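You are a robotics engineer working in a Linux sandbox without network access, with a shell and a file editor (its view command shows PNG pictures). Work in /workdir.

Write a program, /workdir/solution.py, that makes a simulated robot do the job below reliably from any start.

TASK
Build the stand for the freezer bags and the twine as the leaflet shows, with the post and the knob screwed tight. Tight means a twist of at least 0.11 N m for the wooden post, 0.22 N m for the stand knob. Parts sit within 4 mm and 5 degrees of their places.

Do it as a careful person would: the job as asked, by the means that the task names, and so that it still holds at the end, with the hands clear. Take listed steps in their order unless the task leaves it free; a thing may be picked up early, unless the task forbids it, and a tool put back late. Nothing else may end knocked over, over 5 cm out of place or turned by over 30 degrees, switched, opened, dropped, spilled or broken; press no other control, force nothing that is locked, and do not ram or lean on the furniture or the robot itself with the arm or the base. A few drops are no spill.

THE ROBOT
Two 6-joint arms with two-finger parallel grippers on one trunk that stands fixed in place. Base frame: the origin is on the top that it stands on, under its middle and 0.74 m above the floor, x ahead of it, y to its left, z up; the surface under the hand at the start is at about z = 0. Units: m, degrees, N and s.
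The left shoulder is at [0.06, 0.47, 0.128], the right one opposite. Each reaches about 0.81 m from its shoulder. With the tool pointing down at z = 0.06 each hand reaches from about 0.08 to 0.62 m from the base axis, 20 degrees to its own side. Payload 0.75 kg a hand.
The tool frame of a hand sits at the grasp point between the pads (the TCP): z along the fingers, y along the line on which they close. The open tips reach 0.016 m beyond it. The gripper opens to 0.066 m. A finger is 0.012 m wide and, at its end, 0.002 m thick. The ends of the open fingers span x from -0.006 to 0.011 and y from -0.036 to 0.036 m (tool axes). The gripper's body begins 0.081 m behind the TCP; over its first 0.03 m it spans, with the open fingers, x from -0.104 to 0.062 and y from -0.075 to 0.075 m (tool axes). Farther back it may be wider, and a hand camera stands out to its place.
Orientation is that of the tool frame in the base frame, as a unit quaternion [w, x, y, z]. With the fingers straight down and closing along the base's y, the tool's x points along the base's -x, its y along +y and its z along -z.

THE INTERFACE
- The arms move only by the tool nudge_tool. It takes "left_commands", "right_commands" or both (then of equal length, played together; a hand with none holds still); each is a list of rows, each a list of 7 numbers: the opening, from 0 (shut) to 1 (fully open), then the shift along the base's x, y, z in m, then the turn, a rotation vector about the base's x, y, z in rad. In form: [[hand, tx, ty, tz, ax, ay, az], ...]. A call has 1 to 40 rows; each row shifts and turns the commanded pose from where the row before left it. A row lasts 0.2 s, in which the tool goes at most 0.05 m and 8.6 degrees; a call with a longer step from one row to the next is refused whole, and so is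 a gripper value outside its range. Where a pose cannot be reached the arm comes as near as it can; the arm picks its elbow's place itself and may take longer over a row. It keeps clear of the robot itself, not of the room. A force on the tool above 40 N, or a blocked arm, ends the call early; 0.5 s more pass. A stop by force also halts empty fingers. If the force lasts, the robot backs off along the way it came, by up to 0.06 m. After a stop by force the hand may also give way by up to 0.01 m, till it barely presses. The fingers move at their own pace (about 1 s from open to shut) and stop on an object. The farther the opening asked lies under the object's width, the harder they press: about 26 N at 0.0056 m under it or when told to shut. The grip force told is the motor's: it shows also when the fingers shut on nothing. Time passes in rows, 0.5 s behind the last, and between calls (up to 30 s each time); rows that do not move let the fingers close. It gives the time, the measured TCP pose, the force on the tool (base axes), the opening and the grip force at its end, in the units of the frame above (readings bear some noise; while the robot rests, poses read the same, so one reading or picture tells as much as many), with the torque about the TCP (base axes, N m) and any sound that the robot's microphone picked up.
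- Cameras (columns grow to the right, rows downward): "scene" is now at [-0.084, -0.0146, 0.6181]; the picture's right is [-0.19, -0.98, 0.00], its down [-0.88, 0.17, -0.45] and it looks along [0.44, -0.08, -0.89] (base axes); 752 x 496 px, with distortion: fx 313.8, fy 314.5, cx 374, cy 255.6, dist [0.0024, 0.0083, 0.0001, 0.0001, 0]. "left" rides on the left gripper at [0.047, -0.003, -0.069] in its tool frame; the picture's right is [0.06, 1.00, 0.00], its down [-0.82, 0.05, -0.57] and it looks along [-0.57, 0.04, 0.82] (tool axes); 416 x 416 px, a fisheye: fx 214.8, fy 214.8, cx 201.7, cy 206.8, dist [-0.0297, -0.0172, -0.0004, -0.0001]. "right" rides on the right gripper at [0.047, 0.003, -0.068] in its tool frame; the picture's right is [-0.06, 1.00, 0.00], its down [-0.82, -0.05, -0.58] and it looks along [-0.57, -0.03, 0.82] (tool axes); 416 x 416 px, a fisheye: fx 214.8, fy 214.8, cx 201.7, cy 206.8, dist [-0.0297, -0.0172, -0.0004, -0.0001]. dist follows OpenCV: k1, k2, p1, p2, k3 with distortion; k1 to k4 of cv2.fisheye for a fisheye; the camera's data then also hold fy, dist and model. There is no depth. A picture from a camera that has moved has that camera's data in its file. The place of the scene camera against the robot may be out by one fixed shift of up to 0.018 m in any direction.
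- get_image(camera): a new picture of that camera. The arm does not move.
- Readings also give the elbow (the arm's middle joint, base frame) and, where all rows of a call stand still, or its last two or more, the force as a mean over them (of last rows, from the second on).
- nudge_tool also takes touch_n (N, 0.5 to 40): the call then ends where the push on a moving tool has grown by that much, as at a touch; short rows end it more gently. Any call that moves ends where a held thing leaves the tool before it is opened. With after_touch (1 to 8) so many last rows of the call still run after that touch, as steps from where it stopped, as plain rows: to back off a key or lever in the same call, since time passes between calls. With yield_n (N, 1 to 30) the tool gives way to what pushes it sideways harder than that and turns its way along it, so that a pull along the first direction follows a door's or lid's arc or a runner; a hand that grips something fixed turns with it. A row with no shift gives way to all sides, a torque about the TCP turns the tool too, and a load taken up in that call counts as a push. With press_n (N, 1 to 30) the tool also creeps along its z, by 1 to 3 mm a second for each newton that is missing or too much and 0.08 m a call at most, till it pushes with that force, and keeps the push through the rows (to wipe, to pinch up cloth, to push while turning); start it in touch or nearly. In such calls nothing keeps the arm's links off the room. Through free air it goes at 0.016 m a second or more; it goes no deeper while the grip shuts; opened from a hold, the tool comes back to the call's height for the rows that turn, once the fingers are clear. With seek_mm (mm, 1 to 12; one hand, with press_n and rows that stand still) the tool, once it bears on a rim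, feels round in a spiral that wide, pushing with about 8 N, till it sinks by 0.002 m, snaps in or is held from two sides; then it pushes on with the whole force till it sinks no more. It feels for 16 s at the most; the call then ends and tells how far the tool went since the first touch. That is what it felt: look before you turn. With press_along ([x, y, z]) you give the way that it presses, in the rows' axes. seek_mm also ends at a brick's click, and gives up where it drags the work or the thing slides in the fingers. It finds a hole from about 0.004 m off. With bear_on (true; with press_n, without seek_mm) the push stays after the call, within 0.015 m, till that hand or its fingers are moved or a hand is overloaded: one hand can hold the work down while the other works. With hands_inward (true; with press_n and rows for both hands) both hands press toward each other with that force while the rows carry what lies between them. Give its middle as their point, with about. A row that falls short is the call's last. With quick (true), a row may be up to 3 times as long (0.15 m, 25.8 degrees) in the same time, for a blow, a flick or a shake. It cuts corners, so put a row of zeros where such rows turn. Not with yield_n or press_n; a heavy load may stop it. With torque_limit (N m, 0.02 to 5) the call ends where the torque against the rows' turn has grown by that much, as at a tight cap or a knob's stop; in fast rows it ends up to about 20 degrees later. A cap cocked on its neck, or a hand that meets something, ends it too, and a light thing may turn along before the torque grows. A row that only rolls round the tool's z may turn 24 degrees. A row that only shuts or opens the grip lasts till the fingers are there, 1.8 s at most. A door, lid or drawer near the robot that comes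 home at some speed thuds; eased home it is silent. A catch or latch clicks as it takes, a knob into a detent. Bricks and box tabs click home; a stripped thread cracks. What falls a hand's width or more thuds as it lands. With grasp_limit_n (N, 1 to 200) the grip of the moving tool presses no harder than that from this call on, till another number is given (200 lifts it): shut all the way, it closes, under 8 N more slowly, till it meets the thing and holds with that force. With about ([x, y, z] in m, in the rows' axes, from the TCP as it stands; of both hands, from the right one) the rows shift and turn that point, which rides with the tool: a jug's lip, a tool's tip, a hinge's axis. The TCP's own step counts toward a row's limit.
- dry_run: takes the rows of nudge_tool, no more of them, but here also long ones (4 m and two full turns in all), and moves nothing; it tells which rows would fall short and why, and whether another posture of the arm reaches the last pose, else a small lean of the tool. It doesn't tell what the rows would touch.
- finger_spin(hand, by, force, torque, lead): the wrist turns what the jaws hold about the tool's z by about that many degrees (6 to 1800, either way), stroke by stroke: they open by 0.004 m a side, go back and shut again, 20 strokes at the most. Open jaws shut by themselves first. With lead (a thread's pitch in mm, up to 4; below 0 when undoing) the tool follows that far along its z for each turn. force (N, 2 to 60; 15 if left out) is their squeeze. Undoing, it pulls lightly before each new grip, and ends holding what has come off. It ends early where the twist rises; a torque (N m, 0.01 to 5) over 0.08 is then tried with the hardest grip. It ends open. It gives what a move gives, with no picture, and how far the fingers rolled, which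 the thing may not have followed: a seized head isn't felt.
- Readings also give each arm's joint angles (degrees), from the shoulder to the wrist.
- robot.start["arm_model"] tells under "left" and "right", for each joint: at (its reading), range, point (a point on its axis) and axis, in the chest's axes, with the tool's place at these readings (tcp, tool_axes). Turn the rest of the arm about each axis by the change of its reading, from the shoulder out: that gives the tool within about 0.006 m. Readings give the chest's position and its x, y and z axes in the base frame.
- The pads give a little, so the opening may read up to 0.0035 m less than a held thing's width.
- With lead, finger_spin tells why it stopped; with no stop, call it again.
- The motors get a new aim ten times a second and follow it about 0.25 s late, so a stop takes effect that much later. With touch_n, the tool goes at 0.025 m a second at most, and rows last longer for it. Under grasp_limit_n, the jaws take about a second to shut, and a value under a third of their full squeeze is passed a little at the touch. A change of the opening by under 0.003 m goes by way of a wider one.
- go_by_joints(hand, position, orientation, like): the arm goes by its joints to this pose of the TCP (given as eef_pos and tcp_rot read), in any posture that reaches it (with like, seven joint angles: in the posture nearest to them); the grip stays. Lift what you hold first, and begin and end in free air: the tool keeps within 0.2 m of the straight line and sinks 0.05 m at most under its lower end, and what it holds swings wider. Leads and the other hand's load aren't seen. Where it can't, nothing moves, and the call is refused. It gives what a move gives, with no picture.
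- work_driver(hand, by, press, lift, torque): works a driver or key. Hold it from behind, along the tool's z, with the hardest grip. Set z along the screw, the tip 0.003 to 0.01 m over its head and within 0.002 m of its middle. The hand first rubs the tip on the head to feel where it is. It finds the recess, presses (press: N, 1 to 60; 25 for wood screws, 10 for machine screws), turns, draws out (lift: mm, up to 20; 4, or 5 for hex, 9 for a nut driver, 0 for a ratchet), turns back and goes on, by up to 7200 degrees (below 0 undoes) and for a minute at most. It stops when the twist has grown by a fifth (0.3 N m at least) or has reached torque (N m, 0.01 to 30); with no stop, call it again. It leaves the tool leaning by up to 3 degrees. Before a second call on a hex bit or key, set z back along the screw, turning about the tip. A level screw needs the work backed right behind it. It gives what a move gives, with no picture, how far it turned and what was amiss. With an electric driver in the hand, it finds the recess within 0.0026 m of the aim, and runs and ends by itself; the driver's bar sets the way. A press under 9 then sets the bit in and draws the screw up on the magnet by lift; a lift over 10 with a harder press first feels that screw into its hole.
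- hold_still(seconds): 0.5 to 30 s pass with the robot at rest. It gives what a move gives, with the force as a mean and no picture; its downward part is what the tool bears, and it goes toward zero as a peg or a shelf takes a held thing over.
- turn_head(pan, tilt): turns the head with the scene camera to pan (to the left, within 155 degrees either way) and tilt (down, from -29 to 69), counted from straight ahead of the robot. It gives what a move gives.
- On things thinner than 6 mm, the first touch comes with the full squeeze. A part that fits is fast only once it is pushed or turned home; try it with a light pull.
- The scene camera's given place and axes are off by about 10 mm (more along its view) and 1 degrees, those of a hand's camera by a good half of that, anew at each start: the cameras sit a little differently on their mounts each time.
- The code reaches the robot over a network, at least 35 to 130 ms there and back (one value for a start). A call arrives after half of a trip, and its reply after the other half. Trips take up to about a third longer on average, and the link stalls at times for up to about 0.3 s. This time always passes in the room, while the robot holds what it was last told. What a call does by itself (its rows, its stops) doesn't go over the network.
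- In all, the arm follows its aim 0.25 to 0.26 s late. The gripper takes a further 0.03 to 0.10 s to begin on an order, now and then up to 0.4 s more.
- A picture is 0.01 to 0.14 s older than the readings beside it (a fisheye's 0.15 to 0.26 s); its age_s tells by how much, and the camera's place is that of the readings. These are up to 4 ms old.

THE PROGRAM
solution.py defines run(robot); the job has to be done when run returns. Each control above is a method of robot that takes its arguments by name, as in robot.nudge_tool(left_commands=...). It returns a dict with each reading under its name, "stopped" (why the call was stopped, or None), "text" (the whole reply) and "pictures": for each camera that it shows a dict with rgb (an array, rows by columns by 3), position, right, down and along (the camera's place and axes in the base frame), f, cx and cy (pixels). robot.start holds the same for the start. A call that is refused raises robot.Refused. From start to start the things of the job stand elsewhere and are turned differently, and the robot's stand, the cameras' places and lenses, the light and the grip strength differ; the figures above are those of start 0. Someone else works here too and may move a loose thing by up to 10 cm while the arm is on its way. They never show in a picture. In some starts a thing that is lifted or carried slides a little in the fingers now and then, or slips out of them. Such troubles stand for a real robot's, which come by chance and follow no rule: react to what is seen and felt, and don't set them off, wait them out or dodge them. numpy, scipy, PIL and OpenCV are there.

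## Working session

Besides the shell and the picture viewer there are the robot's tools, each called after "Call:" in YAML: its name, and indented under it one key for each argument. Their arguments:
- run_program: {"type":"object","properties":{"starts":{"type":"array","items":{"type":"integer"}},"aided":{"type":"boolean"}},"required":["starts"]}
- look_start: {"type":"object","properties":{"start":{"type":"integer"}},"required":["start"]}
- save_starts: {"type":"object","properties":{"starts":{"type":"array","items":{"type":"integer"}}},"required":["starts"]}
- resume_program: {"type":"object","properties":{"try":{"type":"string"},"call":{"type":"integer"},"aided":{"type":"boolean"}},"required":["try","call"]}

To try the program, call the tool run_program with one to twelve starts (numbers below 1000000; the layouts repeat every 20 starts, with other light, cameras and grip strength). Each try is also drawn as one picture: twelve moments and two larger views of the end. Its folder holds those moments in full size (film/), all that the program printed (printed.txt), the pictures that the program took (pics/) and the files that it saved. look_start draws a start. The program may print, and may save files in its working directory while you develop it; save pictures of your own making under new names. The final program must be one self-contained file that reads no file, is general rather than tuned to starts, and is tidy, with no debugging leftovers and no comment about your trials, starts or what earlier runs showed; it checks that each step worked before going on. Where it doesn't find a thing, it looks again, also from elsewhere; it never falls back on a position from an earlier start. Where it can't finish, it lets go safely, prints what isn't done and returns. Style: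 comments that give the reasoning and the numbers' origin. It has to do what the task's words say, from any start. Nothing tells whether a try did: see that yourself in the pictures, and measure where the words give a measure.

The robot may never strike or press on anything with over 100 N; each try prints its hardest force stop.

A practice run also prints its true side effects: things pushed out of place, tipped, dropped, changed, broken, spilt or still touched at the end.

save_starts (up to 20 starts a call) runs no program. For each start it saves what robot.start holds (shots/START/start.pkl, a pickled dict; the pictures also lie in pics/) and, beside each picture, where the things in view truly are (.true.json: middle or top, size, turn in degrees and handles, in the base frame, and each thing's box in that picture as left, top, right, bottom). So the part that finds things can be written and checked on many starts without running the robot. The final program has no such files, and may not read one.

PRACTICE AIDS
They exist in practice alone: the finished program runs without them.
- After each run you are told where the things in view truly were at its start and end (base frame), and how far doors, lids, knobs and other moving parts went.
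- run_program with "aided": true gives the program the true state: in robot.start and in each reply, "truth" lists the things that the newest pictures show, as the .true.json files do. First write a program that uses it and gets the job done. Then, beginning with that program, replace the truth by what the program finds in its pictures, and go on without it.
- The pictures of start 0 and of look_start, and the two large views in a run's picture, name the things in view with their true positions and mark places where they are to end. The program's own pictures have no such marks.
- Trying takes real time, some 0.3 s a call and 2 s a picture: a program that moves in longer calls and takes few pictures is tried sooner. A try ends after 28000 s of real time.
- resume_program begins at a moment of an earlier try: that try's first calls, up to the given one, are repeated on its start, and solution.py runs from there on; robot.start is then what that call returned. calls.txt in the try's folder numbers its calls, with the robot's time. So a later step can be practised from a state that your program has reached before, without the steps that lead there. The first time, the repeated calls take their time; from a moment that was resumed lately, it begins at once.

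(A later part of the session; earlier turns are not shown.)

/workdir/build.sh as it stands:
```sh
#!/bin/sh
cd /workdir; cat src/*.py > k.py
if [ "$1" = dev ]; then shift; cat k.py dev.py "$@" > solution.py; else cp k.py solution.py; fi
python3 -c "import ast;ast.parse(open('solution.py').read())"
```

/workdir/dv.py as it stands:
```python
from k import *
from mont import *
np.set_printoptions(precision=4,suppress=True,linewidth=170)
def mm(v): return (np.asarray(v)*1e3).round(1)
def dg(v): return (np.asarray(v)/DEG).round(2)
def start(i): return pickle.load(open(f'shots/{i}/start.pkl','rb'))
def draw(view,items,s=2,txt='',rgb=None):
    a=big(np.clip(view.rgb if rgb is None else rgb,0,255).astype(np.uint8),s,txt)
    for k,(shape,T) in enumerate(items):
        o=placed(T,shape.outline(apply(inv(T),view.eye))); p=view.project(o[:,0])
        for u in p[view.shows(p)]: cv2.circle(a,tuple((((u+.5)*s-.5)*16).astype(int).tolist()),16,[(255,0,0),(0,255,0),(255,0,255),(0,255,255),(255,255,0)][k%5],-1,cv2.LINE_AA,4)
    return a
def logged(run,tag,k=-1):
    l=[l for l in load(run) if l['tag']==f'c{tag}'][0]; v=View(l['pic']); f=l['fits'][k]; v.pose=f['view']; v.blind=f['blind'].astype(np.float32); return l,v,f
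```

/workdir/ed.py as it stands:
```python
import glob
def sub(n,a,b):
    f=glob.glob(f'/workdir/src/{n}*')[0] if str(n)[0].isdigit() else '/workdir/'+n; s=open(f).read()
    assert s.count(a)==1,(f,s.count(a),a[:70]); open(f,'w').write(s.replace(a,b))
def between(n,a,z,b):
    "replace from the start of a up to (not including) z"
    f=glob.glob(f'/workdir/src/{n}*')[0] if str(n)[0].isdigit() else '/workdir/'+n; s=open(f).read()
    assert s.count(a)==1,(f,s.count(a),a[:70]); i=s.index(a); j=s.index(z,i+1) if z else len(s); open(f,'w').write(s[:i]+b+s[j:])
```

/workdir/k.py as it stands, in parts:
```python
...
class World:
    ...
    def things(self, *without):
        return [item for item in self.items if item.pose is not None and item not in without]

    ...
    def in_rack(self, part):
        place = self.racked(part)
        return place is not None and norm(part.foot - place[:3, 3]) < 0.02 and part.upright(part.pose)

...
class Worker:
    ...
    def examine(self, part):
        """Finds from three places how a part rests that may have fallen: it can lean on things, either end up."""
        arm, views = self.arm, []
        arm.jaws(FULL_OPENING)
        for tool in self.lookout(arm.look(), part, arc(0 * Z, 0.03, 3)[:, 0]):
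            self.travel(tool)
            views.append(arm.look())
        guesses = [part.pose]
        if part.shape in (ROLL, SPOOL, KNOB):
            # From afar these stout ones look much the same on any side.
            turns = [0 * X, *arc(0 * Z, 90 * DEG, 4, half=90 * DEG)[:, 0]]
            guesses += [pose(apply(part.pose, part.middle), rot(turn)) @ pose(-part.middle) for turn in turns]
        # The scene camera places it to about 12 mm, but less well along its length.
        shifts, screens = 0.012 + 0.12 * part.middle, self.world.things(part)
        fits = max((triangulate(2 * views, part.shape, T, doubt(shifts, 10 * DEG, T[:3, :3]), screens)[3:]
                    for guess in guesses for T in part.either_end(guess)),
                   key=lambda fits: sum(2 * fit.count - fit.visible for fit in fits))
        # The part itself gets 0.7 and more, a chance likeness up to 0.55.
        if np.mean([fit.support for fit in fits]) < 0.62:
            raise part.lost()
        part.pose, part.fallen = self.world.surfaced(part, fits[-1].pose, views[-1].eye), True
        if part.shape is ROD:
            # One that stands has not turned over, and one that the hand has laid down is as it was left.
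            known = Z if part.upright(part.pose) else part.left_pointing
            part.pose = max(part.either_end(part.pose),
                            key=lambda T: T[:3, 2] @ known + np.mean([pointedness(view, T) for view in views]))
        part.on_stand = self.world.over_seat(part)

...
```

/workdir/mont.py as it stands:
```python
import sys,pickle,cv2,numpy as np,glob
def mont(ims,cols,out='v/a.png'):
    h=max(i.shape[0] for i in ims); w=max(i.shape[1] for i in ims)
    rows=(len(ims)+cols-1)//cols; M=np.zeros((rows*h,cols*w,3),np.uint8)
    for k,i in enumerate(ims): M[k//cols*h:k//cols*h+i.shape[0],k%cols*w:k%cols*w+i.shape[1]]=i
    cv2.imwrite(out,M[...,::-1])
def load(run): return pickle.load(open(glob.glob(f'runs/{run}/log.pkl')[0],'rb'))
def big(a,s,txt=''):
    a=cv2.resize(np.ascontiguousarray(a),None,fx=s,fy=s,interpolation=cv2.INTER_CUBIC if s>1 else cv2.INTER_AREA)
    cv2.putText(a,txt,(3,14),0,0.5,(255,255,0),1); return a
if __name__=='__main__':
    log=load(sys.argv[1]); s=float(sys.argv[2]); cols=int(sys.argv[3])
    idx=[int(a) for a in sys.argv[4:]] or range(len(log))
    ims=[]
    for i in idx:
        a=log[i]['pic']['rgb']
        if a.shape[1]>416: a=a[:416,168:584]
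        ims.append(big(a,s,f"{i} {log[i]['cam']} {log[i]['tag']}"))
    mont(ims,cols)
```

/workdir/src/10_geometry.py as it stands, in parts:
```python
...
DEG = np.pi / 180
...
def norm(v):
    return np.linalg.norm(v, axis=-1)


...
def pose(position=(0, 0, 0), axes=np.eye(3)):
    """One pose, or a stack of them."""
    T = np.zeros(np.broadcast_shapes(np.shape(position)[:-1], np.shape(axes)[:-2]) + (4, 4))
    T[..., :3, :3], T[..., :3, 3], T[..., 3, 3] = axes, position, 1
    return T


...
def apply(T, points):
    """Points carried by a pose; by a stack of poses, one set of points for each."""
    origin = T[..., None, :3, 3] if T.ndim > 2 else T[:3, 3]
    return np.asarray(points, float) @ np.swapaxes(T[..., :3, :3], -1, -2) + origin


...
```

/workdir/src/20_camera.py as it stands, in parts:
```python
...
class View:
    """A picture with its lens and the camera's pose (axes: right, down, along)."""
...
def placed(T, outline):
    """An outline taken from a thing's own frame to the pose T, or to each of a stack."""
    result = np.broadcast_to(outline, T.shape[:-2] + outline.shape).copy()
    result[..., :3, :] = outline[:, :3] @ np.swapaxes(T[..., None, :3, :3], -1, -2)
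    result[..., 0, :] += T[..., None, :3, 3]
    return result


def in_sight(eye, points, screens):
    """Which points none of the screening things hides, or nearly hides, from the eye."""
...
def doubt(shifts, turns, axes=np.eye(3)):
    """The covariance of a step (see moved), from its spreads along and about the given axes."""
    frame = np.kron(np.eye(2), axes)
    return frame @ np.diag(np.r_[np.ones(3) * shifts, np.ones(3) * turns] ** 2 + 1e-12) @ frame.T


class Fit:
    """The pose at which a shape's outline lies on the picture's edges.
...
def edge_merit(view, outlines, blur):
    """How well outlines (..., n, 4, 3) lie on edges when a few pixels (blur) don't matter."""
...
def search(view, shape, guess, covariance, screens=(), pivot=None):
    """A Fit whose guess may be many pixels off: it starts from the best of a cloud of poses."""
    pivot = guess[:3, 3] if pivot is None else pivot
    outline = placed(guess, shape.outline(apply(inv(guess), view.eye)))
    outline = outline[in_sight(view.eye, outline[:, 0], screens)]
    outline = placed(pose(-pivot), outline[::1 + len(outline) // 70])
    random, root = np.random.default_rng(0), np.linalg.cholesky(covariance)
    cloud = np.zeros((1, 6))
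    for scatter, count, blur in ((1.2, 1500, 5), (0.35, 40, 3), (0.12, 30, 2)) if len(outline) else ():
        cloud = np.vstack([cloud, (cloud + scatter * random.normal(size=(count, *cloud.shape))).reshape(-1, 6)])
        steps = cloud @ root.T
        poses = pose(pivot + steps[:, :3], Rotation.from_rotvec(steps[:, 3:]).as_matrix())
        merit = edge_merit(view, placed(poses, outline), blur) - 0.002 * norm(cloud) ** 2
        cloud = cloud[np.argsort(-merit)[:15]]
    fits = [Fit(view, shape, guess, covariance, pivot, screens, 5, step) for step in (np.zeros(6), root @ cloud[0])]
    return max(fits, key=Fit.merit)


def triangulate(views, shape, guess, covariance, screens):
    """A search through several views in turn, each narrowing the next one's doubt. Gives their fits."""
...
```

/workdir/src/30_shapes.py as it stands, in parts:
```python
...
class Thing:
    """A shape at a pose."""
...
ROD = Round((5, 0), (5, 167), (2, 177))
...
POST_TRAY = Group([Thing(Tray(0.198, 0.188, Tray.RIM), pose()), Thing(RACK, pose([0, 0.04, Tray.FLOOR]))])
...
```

View /workdir/v/a.png

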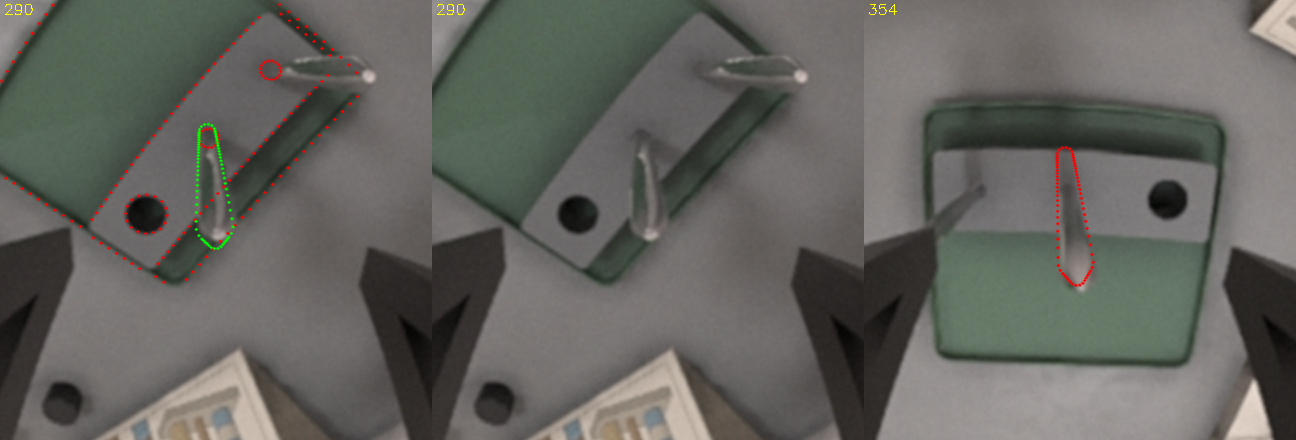

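```bash
cd /workdir && cat > t42.py <<'E'
from dv import *
l,v,f=logged('045_start200',290)
print([(x['shape'],round(x['support'],2)) for x in l['fits']])
fit=search(v,ROD,f['guess'],f['cov'],[Thing(POST_TRAY,l['fits'][0]['pose'])],f['pivot']); print(fit.support,fit.count,fit.visible,mm(fit.step[:3]),dg(fit.step[3:]))
rng=np.random.default_rng(1); R=[]
for k in range(60):
    st=np.linalg.cholesky(f['cov'])@rng.normal(size=6)*1.2
    g=Fit(v,ROD,f['guess'],f['cov'],f['pivot'],[Thing(POST_TRAY,l['fits'][0]['pose'])],5,st); R.append(g)
R.sort(key=lambda g:-g.support)
for g in R[:5]: print(round(g.support,2),mm(g.step[:3]),dg(g.step[3:]))
print([round(g.support,2) for g in R])
c=lambda a:a[90*6:180*6,175*6:240*6]
mont([c(draw(v,[],6)),c(draw(v,[(ROD,f['guess'])],6)),c(draw(v,[(ROD,fit.pose)],6)),c(draw(v,[(ROD,R[0].pose)],6))],4)
E
python3 t42.py
```

```text
[(['POST_TRAY'], np.float64(0.94)), (['ROD'], np.float64(0.28))]
0.2789942312550235 15.623676950281316 56 [ 1.2 -1.5  0.1] [ 0.56  0.87 -0.  ]
0.82 [1.7 0.2 0.2] [ 0.46 -0.23 -0.  ]
0.82 [1.7 0.2 0.2] [ 0.46 -0.22 -0.  ]
0.82 [1.7 0.2 0.2] [ 0.45 -0.23 -0.  ]
0.82 [1.7 0.1 0.2] [ 0.43 -0.23 -0.  ]
0.82 [1.7 0.1 0.2] [ 0.44 -0.23 -0.  ]
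[np.float64(0.82), np.float64(0.82), np.float64(0.82), np.float64(0.82), np.float64(0.82), np.float64(0.82), np.float64(0.8), np.float64(0.77), np.float64(0.75), np.float64(0.75), np.float64(0.66), np.float64(0.56), np.float64(0.56), np.float64(0.56), np.float64(0.55), np.float64(0.54), np.float64(0.54), np.float64(0.52), np.float64(0.52), np.float64(0.51), np.float64(0.49), np.float64(0.49), np.float64(0.45), np.float64(0.45), np.float64(0.45), np.float64(0.45), np.float64(0.44), np.float64(0.43), np.float64(0.43), np.float64(0.42), np.float64(0.41), np.float64(0.4), np.float64(0.4), np.float64(0.4), np.float64(0.39), np.float64(0.39), np.float64(0.39), np.float64(0.39), np.float64(0.38), np.float64(0.36), np.float64(0.35), np.float64(0.35), np.float64(0.35), np.float64(0.34), np.float64(0.34), np.float64(0.33), np.float64(0.33), np.float64(0.33), np.float64(0.31), np.float64(0.31), np.float64(0.31), np.float64(0.3), np.float64(0.3), np.float64(0.29), np.float64(0.29), np.float64(0.29), np.float64(0.29), np.float64(0.28), np.float64(0.28), np.float64(0.27)]
```

View /workdir/v/a.png

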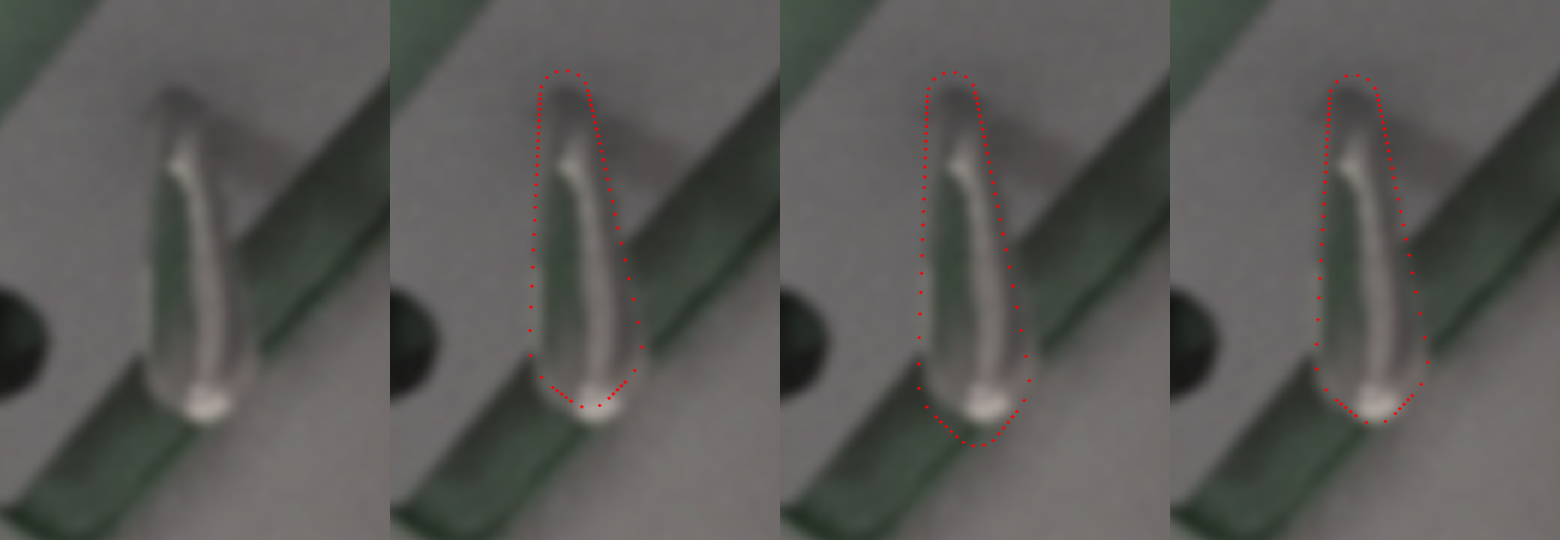

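```bash
cd /workdir && cat > t43.py <<'E'
from dv import *
import glob
def search2(view, shape, guess, covariance, screens=(), pivot=None):
    outline = placed(guess, shape.outline(apply(inv(guess), view.eye)))
    outline = outline[in_sight(view.eye, outline[:, 0], screens)]
    outline = placed(pose(-pivot), outline[::1 + len(outline) // 70])
    random, root = np.random.default_rng(0), np.linalg.cholesky(covariance)
    cloud=1.0*random.normal(size=(1500,6)); steps=cloud@root.T
    poses = pose(pivot + steps[:, :3], Rotation.from_rotvec(steps[:, 3:]).as_matrix())
    merit = edge_merit(view, placed(poses, outline), 1.5) - 0.002 * norm(cloud) ** 2
    return Fit(view,shape,guess,covariance,pivot,screens,3,steps[merit.argmax()])
for d in sorted(glob.glob('runs/04[035]_start*')):
    for l in load(d[5:]):
        F=l['fits']
        if len(F)==2 and F[0]['shape']==['POST_TRAY'] and F[1]['shape']==['ROD']:
            f=F[1]; v=View(l['pic']); v.pose=f['view']; v.blind=f['blind'].astype(np.float32); sc=[Thing(POST_TRAY,F[0]['pose'])]
            top=lambda T:apply(T,Z*.15)
            fs=[Fit(v,ROD,f['guess'],f['cov'],f['pivot'],sc,r) for r in (2,3,4)]+[search2(v,ROD,f['guess'],f['cov'],sc,f['pivot'])]
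            print(d[5:],l['tag'],round(f['support'],2),mm(top(f['pose'])-top(f['guess']))[:2],' '.join(f"{g.support:.2f}/{norm(top(g.pose)-top(f['pose']))*1e3:.1f}" for g in fs))
E
python3 t43.py | awk '$3<0.85'
```

```text
040_start43 c379 0.79 [-0.9  0.3] 0.78/0.0 0.78/0.0 0.80/0.0 0.78/0.0
040_start47 c264 0.78 [ 1.1 -0. ] 0.71/0.5 0.81/0.1 0.78/0.0 0.79/0.6
040_start47 c393 0.83 [ 0.7 -0. ] 0.87/0.9 0.87/0.9 0.83/0.0 0.83/0.0
040_start48 c348 0.81 [-0.7  1.6] 0.86/1.7 0.86/1.6 0.86/1.8 0.88/0.7
040_start49 c304 0.72 [-1.3 -0.6] 0.77/0.3 0.72/0.0 0.72/0.0 0.60/1.4
040_start49 c377 0.82 [-0.4  0. ] 0.69/0.8 0.74/0.7 0.82/0.0 0.78/0.2
040_start61 c308 0.82 [-0.5  0.1] 0.84/0.0 0.84/0.0 0.82/0.0 0.82/0.0
040_start61 c387 0.82 [1.  1.4] 0.79/1.5 0.79/1.5 0.79/1.5 0.82/0.0
040_start77 c268 0.79 [ 0.8 -0.7] 0.79/0.0 0.79/0.0 0.79/0.0 0.81/0.0
043_start2 c373 0.74 [1.4 0.7] 0.91/1.7 0.91/1.7 0.91/1.7 0.91/1.7
043_start93 c361 0.79 [ 0.7 -0.4] 0.77/0.0 0.79/0.0 0.79/0.0 0.77/0.0
043_start94 c273 0.84 [ 1.5 -0.6] 0.81/1.1 0.81/1.0 0.84/0.0 0.84/0.0
043_start94 c356 0.73 [0.4 0.3] 0.90/0.8 0.91/0.9 0.68/0.5 0.92/2.4
043_start98 c392 0.7 [ 0.7 -0.8] 0.62/1.0 0.63/1.0 0.70/0.0 0.68/0.0
045_start200 c290 0.28 [ 2.1 -2.1] 0.77/3.7 0.82/1.9 0.32/0.1 0.82/1.9
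045_start200 c467 0.76 [ 0.2 -0.1] 0.63/1.5 0.78/0.8 0.83/0.1 0.78/0.8
045_start201 c314 0.75 [0.5 0.8] 0.75/0.5 0.75/0.4 0.75/0.5 0.73/0.0
045_start201 c385 0.83 [1.  1.4] 0.71/0.6 0.83/0.0 0.83/0.0 0.83/0.0
045_start202 c388 0.84 [-0.1  0.4] 0.85/0.8 0.86/0.1 0.84/0.0 0.84/0.0
045_start204 c399 0.83 [ 1.  -0.3] 0.69/0.6 0.84/0.0 0.83/0.0 0.84/0.0
045_start205 c356 0.74 [ 1.4 -0.6] 0.61/1.5 0.70/0.2 0.53/0.6 0.71/0.2
045_start206 c351 0.64 [ 1.5 -0.1] 0.73/1.0 0.73/1.0 0.76/1.0 0.70/0.4
045_start207 c358 0.73 [-0.1  0.9] 0.72/0.1 0.74/0.1 0.67/0.0 0.74/0.2
045_start208 c358 0.8 [-0.9  0.8] 0.91/1.8 0.91/1.8 0.89/1.7 0.78/2.4
045_start209 c400 0.75 [0.8 0.6] 0.83/0.7 0.90/0.7 0.75/0.0 0.81/0.6
```

```bash
cd /workdir && python3 - <<'E'
from ed import *
sub(20,'''    fits = [Fit(view, shape, guess, covariance, pivot, screens, 5, step) for step in (np.zeros(6), root @ cloud[0])]
    return max(fits, key=Fit.merit)
''','''    # The guess itself is tried too, also with a short reach, lest a harder edge nearby draw it off.
    starts = (5, np.zeros(6)), (3, np.zeros(6)), (5, root @ cloud[0])
    return max((Fit(view, shape, guess, covariance, pivot, screens, *start) for start in starts), key=Fit.merit)
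''')
sub(70,'''        # The scene camera places it to about 12 mm, but less well along its length.
        shifts, screens = 0.012 + 0.12 * part.middle, self.world.things(part)
        fits = max((triangulate(2 * views, part.shape, T, doubt(shifts, 10 * DEG, T[:3, :3]), screens)[3:]
''','''        # The scene camera places it to about 12 mm, but less well along its length. The rack holds it plumb.
        shifts, screens = 0.012 + 0.12 * part.middle, self.world.things(part)
        turns = 0.5 * DEG if self.world.in_rack(part) else 10 * DEG
        fits = max((triangulate(2 * views, part.shape, T, doubt(shifts, turns, T[:3, :3]), screens)[3:]
''')
E
./build.sh dev
```

```text
(no output)
```

Call:
run_program:
  starts: [210,211,212,213,214,215,216,217,218,219]
  aided: true

```text
start 210: the program ran to its end; ended at 1106 s after 957 calls; force stops 0; side effects: none; picture: runs/046_start210/film.png
truly, at the start (base frame, m): marble base middle [0.164, 0.023, 0.02], turned 80.0 degrees; pointed rod middle [0.392, 0.382, 0.093], turned -85.0 degrees; pointed rod middle [0.397, 0.328, 0.093], turned -85.0 degrees; freezer bag roll middle [0.178, -0.16, 0.065], turned -168.0 degrees; twine spool middle [0.282, -0.438, 0.05], turned -81.0 degrees; wooden yoke middle [0.255, -0.245, 0.021], turned -90.0 degrees; wooden post middle [0.402, 0.268, 0.085], turned 95.0 degrees; stand knob middle [0.201, 0.293, 0.012], turned -87.0 degrees; bag stand leaflet middle [0.548, -0.029, 0.133], turned -99.0 degrees; post tray middle [0.357, 0.32, 0.017], turned -85.0 degrees; refill tray middle [0.305, -0.245, 0.01], turned -90.0 degrees
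truly, at the end (base frame, m): marble base middle [0.163, 0.023, 0.02], turned 79.0 degrees; pointed rod middle [0.174, 0.086, 0.095], turned -140.0 degrees; pointed rod middle [0.151, -0.04, 0.095], turned -110.0 degrees; freezer bag roll middle [0.173, 0.087, 0.091], turned -161.0 degrees; twine spool middle [0.15, -0.04, 0.076], turned -120.0 degrees; wooden yoke middle [0.163, 0.022, 0.171], turned -101.0 degrees; wooden post middle [0.163, 0.023, 0.107], turned 85.0 degrees; stand knob middle [0.163, 0.023, 0.188], turned -117.0 degrees; post tray middle [0.357, 0.32, 0.017], turned -85.0 degrees; refill tray middle [0.305, -0.245, 0.01], turned -90.0 degrees; blue dish cloth middle [0.24, -0.698, 0.019], its own corners [[0.335, -0.759, 0.004], [0.288, -0.666, 0.002], [0.203, -0.607, 0.001], [0.199, -0.808, 0.002]], 26% lying open
[957] The stand is built.

start 211: the program ran to its end; ended at 1076 s after 897 calls; force stops 0; side effects: none; picture: runs/046_start211/film.png
truly, at the start (base frame, m): marble base middle [0.206, 0.061, 0.02], turned 133.0 degrees; pointed rod middle [0.378, 0.384, 0.093], turned -105.0 degrees; pointed rod middle [0.364, 0.332, 0.093], turned -105.0 degrees; freezer bag roll middle [0.445, -0.245, 0.065], turned -134.0 degrees; twine spool middle [0.156, -0.176, 0.05], turned 127.0 degrees; wooden yoke middle [0.255, -0.245, 0.021], turned -90.0 degrees; wooden post middle [0.349, 0.274, 0.085], turned 75.0 degrees; stand knob middle [0.427, 0.038, 0.012], turned 53.0 degrees; refill tray middle [0.305, -0.245, 0.01], turned -90.0 degrees; blue dish cloth middle [0.24, -0.698, 0.019], its own corners [[0.335, -0.759, 0.004], [0.288, -0.667, 0.002], [0.203, -0.607, 0.001], [0.198, -0.808, 0.002]],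 26% lying open; post tray middle [0.324, 0.338, 0.017], turned -105.0 degrees
truly, at the end (base frame, m): marble base middle [0.25, 0.089, 0.02], turned 136.0 degrees; pointed rod middle [0.204, 0.134, 0.095], turned -149.0 degrees; pointed rod middle [0.296, 0.044, 0.095], turned -89.0 degrees; freezer bag roll middle [0.297, 0.045, 0.091], turned -89.0 degrees; twine spool middle [0.203, 0.135, 0.076], turned 129.0 degrees; wooden yoke middle [0.249, 0.089, 0.171], turned 135.0 degrees; wooden post middle [0.25, 0.089, 0.107], turned 70.0 degrees; stand knob middle [0.25, 0.089, 0.188], turned -52.0 degrees; post tray middle [0.324, 0.338, 0.017], turned -105.0 degrees; refill tray middle [0.305, -0.245, 0.01], turned -90.0 degrees; blue dish cloth middle [0.24, -0.698, 0.019], its own corners [[0.335, -0.759, 0.004], [0.288, -0.667, 0.002], [0.203, -0.607, 0.001], [0.198, -0.808, 0.002]], 26% lying open
[897] The stand is built.

start 212: the program ran to its end; ended at 1053 s after 902 calls; force stops 0; side effects: none; picture: runs/046_start212/film.png
truly, at the start (base frame, m): marble base middle [0.221, 0.044, 0.02], turned 15.0 degrees; pointed rod middle [0.395, 0.3, 0.093], turned -126.0 degrees; pointed rod middle [0.363, 0.257, 0.093], turned -126.0 degrees; freezer bag roll middle [0.392, 0.072, 0.065], turned 23.0 degrees; twine spool middle [0.381, -0.158, 0.05], turned -38.0 degrees; wooden yoke middle [0.273, -0.338, 0.021], turned -72.0 degrees; wooden post middle [0.328, 0.208, 0.085], turned 54.0 degrees; stand knob middle [0.253, 0.259, 0.016], turned 157.0 degrees; post tray middle [0.329, 0.277, 0.017], turned -126.0 degrees; bag stand leaflet middle [0.594, 0.06, 0.133], turned -89.0 degrees; refill tray middle [0.321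, -0.322, 0.01], turned -72.0 degrees
truly, at the end (base frame, m): marble base middle [0.22, 0.044, 0.02], turned 14.0 degrees; pointed rod middle [0.282, 0.06, 0.095], turned -158.0 degrees; pointed rod middle [0.158, 0.028, 0.095], turned 129.0 degrees; freezer bag roll middle [0.283, 0.062, 0.091], turned -42.0 degrees; twine spool middle [0.159, 0.027, 0.076], turned -26.0 degrees; wooden yoke middle [0.221, 0.043, 0.171], turned 14.0 degrees; wooden post middle [0.22, 0.044, 0.107], turned 82.0 degrees; stand knob middle [0.22, 0.044, 0.188], turned 113.0 degrees; refill tray middle [0.321, -0.322, 0.01], turned -72.0 degrees; post tray middle [0.329, 0.277, 0.017], turned -126.0 degrees; blue dish cloth middle [0.24, -0.748, 0.019], its own corners [[0.335, -0.809, 0.004], [0.288, -0.716, 0.002], [0.203, -0.657, 0.001], [0.199, -0.858, 0.002]], 26% lying open
[902] The stand is built.

start 213: the program ran to its end; ended at 1095 s after 896 calls; force stops 0; side effects: none; picture: runs/046_start213/film.png
truly, at the start (base frame, m): marble base middle [0.261, 0.011, 0.02], turned 53.0 degrees; pointed rod middle [0.297, 0.312, 0.093], turned -92.0 degrees; pointed rod middle [0.295, 0.258, 0.093], turned -92.0 degrees; freezer bag roll middle [0.366, -0.157, 0.065], turned -16.0 degrees; twine spool middle [0.377, -0.271, 0.05], turned 98.0 degrees; wooden yoke middle [0.205, -0.295, 0.021], turned -90.0 degrees; wooden post middle [0.292, 0.198, 0.085], turned 88.0 degrees; stand knob middle [0.391, 0.274, 0.012], turned 101.0 degrees; bag stand leaflet middle [0.519, 0.009, 0.133], turned -93.0 degrees; post tray middle [0.254, 0.256, 0.017], turned -92.0 degrees; refill tray middle [0.255, -0.295, 0.01], turned -90.0 degrees
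truly, at the end (base frame, m): marble base middle [0.261, 0.011, 0.02], turned 53.0 degrees; pointed rod middle [0.3, 0.062, 0.095], turned -144.0 degrees; pointed rod middle [0.222, -0.04, 0.095], turned -159.0 degrees; freezer bag roll middle [0.3, 0.062, 0.091], turned -69.0 degrees; twine spool middle [0.223, -0.039, 0.076], turned 133.0 degrees; wooden yoke middle [0.261, 0.012, 0.171], turned 52.0 degrees; wooden post middle [0.261, 0.011, 0.107], turned 94.0 degrees; stand knob middle [0.261, 0.011, 0.188], turned 137.0 degrees; refill tray middle [0.255, -0.295, 0.01], turned -90.0 degrees; post tray middle [0.254, 0.256, 0.017], turned -92.0 degrees; blue dish cloth middle [0.19, -0.748, 0.019], its own corners [[0.285, -0.809, 0.004], [0.238, -0.717, 0.002], [0.153, -0.657, 0.001], [0.148, -0.858, 0.002]], 26% lying open
[896] The stand is built.

start 214: the program ran to its end; ended at 1035 s after 915 calls; force stops 0; side effects: none; picture: runs/046_start214/film.png
truly, at the start (base frame, m): marble base middle [0.199, 0.061, 0.02], turned -29.0 degrees; pointed rod middle [0.337, 0.421, 0.093], turned -68.0 degrees; pointed rod middle [0.357, 0.372, 0.093], turned -68.0 degrees; freezer bag roll middle [0.167, -0.324, 0.065], turned -155.0 degrees; twine spool middle [0.377, -0.017, 0.05], turned 12.0 degrees; wooden yoke middle [0.295, -0.192, 0.021], turned -94.0 degrees; wooden post middle [0.38, 0.316, 0.085], turned 112.0 degrees; stand knob middle [0.401, 0.07, 0.012], turned -69.0 degrees; refill tray middle [0.344, -0.195, 0.01], turned -94.0 degrees; bag stand leaflet middle [0.589, 0.023, 0.133], turned -92.0 degrees; post tray middle [0.322, 0.353, 0.017], turned -68.0 degrees
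truly, at the end (base frame, m): marble base middle [0.2, 0.061, 0.02], turned -29.0 degrees; pointed rod middle [0.143, 0.092, 0.095], turned -127.0 degrees; pointed rod middle [0.256, 0.03, 0.095], turned -84.0 degrees; freezer bag roll middle [0.256, 0.03, 0.091], turned -2.0 degrees; twine spool middle [0.146, 0.089, 0.076], turned -17.0 degrees; wooden yoke middle [0.2, 0.061, 0.171], turned -30.0 degrees; wooden post middle [0.2, 0.061, 0.107], turned 24.0 degrees; stand knob middle [0.2, 0.061, 0.188], turned -117.0 degrees; post tray middle [0.322, 0.353, 0.017], turned -68.0 degrees; refill tray middle [0.344, -0.195, 0.01], turned -94.0 degrees; blue dish cloth middle [0.24, -0.698, 0.019], its own corners [[0.335, -0.759, 0.004], [0.288, -0.667, 0.002], [0.203, -0.607, 0.001], [0.198, -0.808, 0.002]], 26% lying open
[595] Trying again, since the twine spool does not sit right
[915] The stand is built.

start 215: the program ran to its end; ended at 1127 s after 929 calls; force stops 0; side effects: none; picture: runs/046_start215/film.png
truly, at the start (base frame, m): marble base middle [0.269, -0.069, 0.02], turned -133.0 degrees; pointed rod middle [0.294, 0.251, 0.093], turned -92.0 degrees; pointed rod middle [0.292, 0.197, 0.093], turned -92.0 degrees; freezer bag roll middle [0.092, -0.297, 0.065], turned -113.0 degrees; twine spool middle [0.393, -0.398, 0.05], turned 96.0 degrees; wooden yoke middle [0.205, -0.345, 0.021], turned -90.0 degrees; wooden post middle [0.291, 0.137, 0.085], turned 88.0 degrees; stand knob middle [0.385, 0.193, 0.012], turned 96.0 degrees; post tray middle [0.252, 0.194, 0.017], turned -92.0 degrees; refill tray middle [0.255, -0.345, 0.01], turned -90.0 degrees; bag stand leaflet middle [0.526, -0.046, 0.133],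 turned -90.0 degrees
truly, at the end (base frame, m): marble base middle [0.272, -0.07, 0.02], turned -131.0 degrees; pointed rod middle [0.314, -0.022, 0.095], turned -108.0 degrees; pointed rod middle [0.229, -0.118, 0.095], turned -160.0 degrees; freezer bag roll middle [0.314, -0.021, 0.091], turned 3.0 degrees; twine spool middle [0.23, -0.117, 0.076], turned 146.0 degrees; wooden yoke middle [0.272, -0.069, 0.171], turned -132.0 degrees; wooden post middle [0.272, -0.07, 0.107], turned 2.0 degrees; stand knob middle [0.272, -0.07, 0.188], turned 55.0 degrees; refill tray middle [0.255, -0.345, 0.01], turned -90.0 degrees; post tray middle [0.252, 0.194, 0.017], turned -92.0 degrees
[929] The stand is built.

start 216: the program ran to its end; ended at 1231 s after 970 calls; force stops 0; side effects: none; picture: runs/046_start216/film.png
truly, at the start (base frame, m): marble base middle [0.231, -0.021, 0.02], turned -144.0 degrees; pointed rod middle [0.323, 0.29, 0.093], turned -86.0 degrees; pointed rod middle [0.327, 0.237, 0.093], turned -86.0 degrees; freezer bag roll middle [0.281, -0.203, 0.07], turned -102.0 degrees; twine spool middle [0.373, -0.226, 0.05], turned -39.0 degrees; wooden yoke middle [0.206, -0.289, 0.021], turned -84.0 degrees; wooden post middle [0.332, 0.177, 0.085], turned 94.0 degrees; stand knob middle [0.326, 0.398, 0.012], turned -45.0 degrees; bag stand leaflet middle [0.532, -0.108, 0.133], turned -92.0 degrees; post tray middle [0.288, 0.23, 0.017], turned -86.0 degrees; refill tray middle [0.255, -0.284, 0.01], turned -84.0 degrees
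truly, at the end (base frame, m): marble base middle [0.146, -0.049, 0.02], turned -145.0 degrees; pointed rod middle [0.198, -0.012, 0.095], turned -156.0 degrees; pointed rod middle [0.093, -0.086, 0.095], turned -156.0 degrees; freezer bag roll middle [0.093, -0.086, 0.091], turned -70.0 degrees; twine spool middle [0.197, -0.011, 0.076], turned 157.0 degrees; wooden yoke middle [0.146, -0.049, 0.171], turned -145.0 degrees; wooden post middle [0.146, -0.049, 0.107], turned -36.0 degrees; stand knob middle [0.146, -0.049, 0.188], turned -45.0 degrees; refill tray middle [0.252, -0.287, 0.01], turned -86.0 degrees; post tray middle [0.288, 0.23, 0.017], turned -86.0 degrees; blue dish cloth middle [0.19, -0.748, 0.019], its own corners [[0.285, -0.809, 0.004], [0.238, -0.716, 0.002], [0.153, -0.657, 0.001], [0.149, -0.858, 0.002]], 26% lying open; bag stand leaflet middle [0.532, -0.108, 0.133], turned -92.0 degrees
[27] Trying again, since the base is not where it was
[928] Trying again, since the right arm stopped: right hand out of reach, approached as far as the arm can
[970] The stand is built.

start 217: the program ran to its end; ended at 957 s after 663 calls; force stops 0; side effects: none; picture: runs/046_start217/film.png
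truly, at the start (base frame, m): marble base middle [0.286, 0.041, 0.02], turned 27.0 degrees; pointed rod middle [0.35, 0.365, 0.093], turned -85.0 degrees; pointed rod middle [0.354, 0.311, 0.093], turned -85.0 degrees; freezer bag roll middle [0.376, -0.376, 0.065], turned 72.0 degrees; twine spool middle [0.16, -0.127, 0.05], turned 14.0 degrees; wooden yoke middle [0.273, -0.207, 0.021], turned -87.0 degrees; wooden post middle [0.36, 0.251, 0.085], turned 95.0 degrees; stand knob middle [0.178, 0.22, 0.012], turned 106.0 degrees; refill tray middle [0.323, -0.204, 0.01], turned -87.0 degrees; bag stand leaflet middle [0.566, 0.102, 0.133], turned -97.0 degrees; post tray middle [0.315, 0.303, 0.017], turned -85.0 degrees
truly, at the end (base frame, m): marble base middle [0.147, 0.002, 0.02], turned 15.0 degrees; pointed rod middle [0.35, 0.365, 0.093], turned -85.0 degrees; pointed rod middle [0.226, 0.046, 0.031], turned -97.0 degrees; freezer bag roll middle [0.376, -0.376, 0.065], turned 72.0 degrees; twine spool middle [0.16, -0.127, 0.05], turned 14.0 degrees; wooden yoke middle [0.273, -0.207, 0.021], turned -87.0 degrees; wooden post middle [0.147, 0.002, 0.107], turned 65.0 degrees; stand knob middle [0.178, 0.22, 0.012], turned 106.0 degrees; post tray middle [0.315, 0.303, 0.017], turned -85.0 degrees; refill tray middle [0.323, -0.204, 0.01], turned -87.0 degrees; blue dish cloth middle [0.24, -0.698, 0.019], its own corners [[0.335, -0.759, 0.004], [0.288, -0.667, 0.002], [0.203, -0.607, 0.001], [0.198, -0.808, 0.002]], 26% lying open
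[464] Trying again, since the base is not where it was
[494] Trying again, since the rod is not where it was
[510] Trying again, since the rod is not where it was
[568] Trying again, since the rod is not where it was
[586] Trying again, since the rod is not where it was
[601] Trying again, since no hand can get hold of the rod
[632] Trying again, since the rod is not where it was
[661] Given up, since the rod is not where it was
[663] Not fitted: rod, rod, bag roll, twine spool, yoke, knob

start 218: the program ran to its end; ended at 1128 s after 928 calls; force stops 0; side effects: none; picture: runs/046_start218/film.png
truly, at the start (base frame, m): marble base middle [0.322, -0.071, 0.02], turned -80.0 degrees; pointed rod middle [0.377, 0.263, 0.093], turned -80.0 degrees; pointed rod middle [0.386, 0.21, 0.093], turned -80.0 degrees; freezer bag roll middle [0.433, -0.408, 0.065], turned 82.0 degrees; twine spool middle [0.152, -0.13, 0.05], turned 137.0 degrees; wooden yoke middle [0.266, -0.361, 0.021], turned -96.0 degrees; wooden post middle [0.396, 0.151, 0.085], turned 100.0 degrees; stand knob middle [0.153, -0.018, 0.012], turned -176.0 degrees; post tray middle [0.348, 0.2, 0.017], turned -80.0 degrees; bag stand leaflet middle [0.584, -0.164, 0.133], turned -86.0 degrees; refill tray middle [0.316, -0.366, 0.01], turned -96.0 degrees
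truly, at the end (base frame, m): marble base middle [0.238, -0.038, 0.02], turned -72.0 degrees; pointed rod middle [0.218, 0.023, 0.095], turned -123.0 degrees; pointed rod middle [0.258, -0.099, 0.095], turned -154.0 degrees; freezer bag roll middle [0.257, -0.099, 0.091], turned 129.0 degrees; twine spool middle [0.219, 0.021, 0.076], turned 139.0 degrees; wooden yoke middle [0.237, -0.038, 0.171], turned -73.0 degrees; wooden post middle [0.238, -0.038, 0.107], turned 93.0 degrees; stand knob middle [0.238, -0.038, 0.188], turned 154.0 degrees; refill tray middle [0.316, -0.366, 0.01], turned -96.0 degrees; post tray middle [0.348, 0.2, 0.017], turned -80.0 degrees; bag stand leaflet middle [0.584, -0.164, 0.133], turned -86.0 degrees
[928] The stand is built.

start 219: the program ran to its end; ended at 1196 s after 998 calls; force stops 0; side effects: none; picture: runs/046_start219/film.png
truly, at the start (base frame, m): marble base middle [0.218, -0.001, 0.02], turned -159.0 degrees; pointed rod middle [0.302, 0.285, 0.093], turned -77.0 degrees; pointed rod middle [0.314, 0.232, 0.093], turned -77.0 degrees; freezer bag roll middle [0.276, -0.155, 0.065], turned 59.0 degrees; twine spool middle [0.127, -0.188, 0.05], turned -3.0 degrees; wooden yoke middle [0.212, -0.307, 0.021], turned -93.0 degrees; wooden post middle [0.327, 0.174, 0.085], turned 103.0 degrees; stand knob middle [0.284, 0.394, 0.012], turned 89.0 degrees; bag stand leaflet middle [0.505, -0.02, 0.133], turned -91.0 degrees; post tray middle [0.276, 0.22, 0.017], turned -77.0 degrees; refill tray middle [0.261, -0.31, 0.01], turned -93.0 degrees
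truly, at the end (base frame, m): marble base middle [0.23, -0.045, 0.02], turned -178.0 degrees; pointed rod middle [0.294, -0.043, 0.095], turned -141.0 degrees; pointed rod middle [0.183, -0.003, 0.031], turned 130.0 degrees; freezer bag roll middle [0.297, -0.041, 0.091], turned 32.0 degrees; twine spool middle [0.174, -0.053, 0.08], turned -36.0 degrees; wooden yoke middle [0.231, -0.045, 0.171], turned -178.0 degrees; wooden post middle [0.23, -0.045, 0.107], turned 75.0 degrees; stand knob middle [0.23, -0.045, 0.188], turned -105.0 degrees; refill tray middle [0.261, -0.31, 0.01], turned -93.0 degrees; post tray middle [0.276, 0.22, 0.017], turned -77.0 degrees; blue dish cloth middle [0.19, -0.748, 0.019], its own corners [[0.285, -0.809, 0.004], [0.238, -0.716, 0.002], [0.153, -0.657, 0.001], [0.149, -0.858, 0.002]], 26% lying open
[670] Trying again, since the twine spool does not sit right
[998] The stand is built.
```

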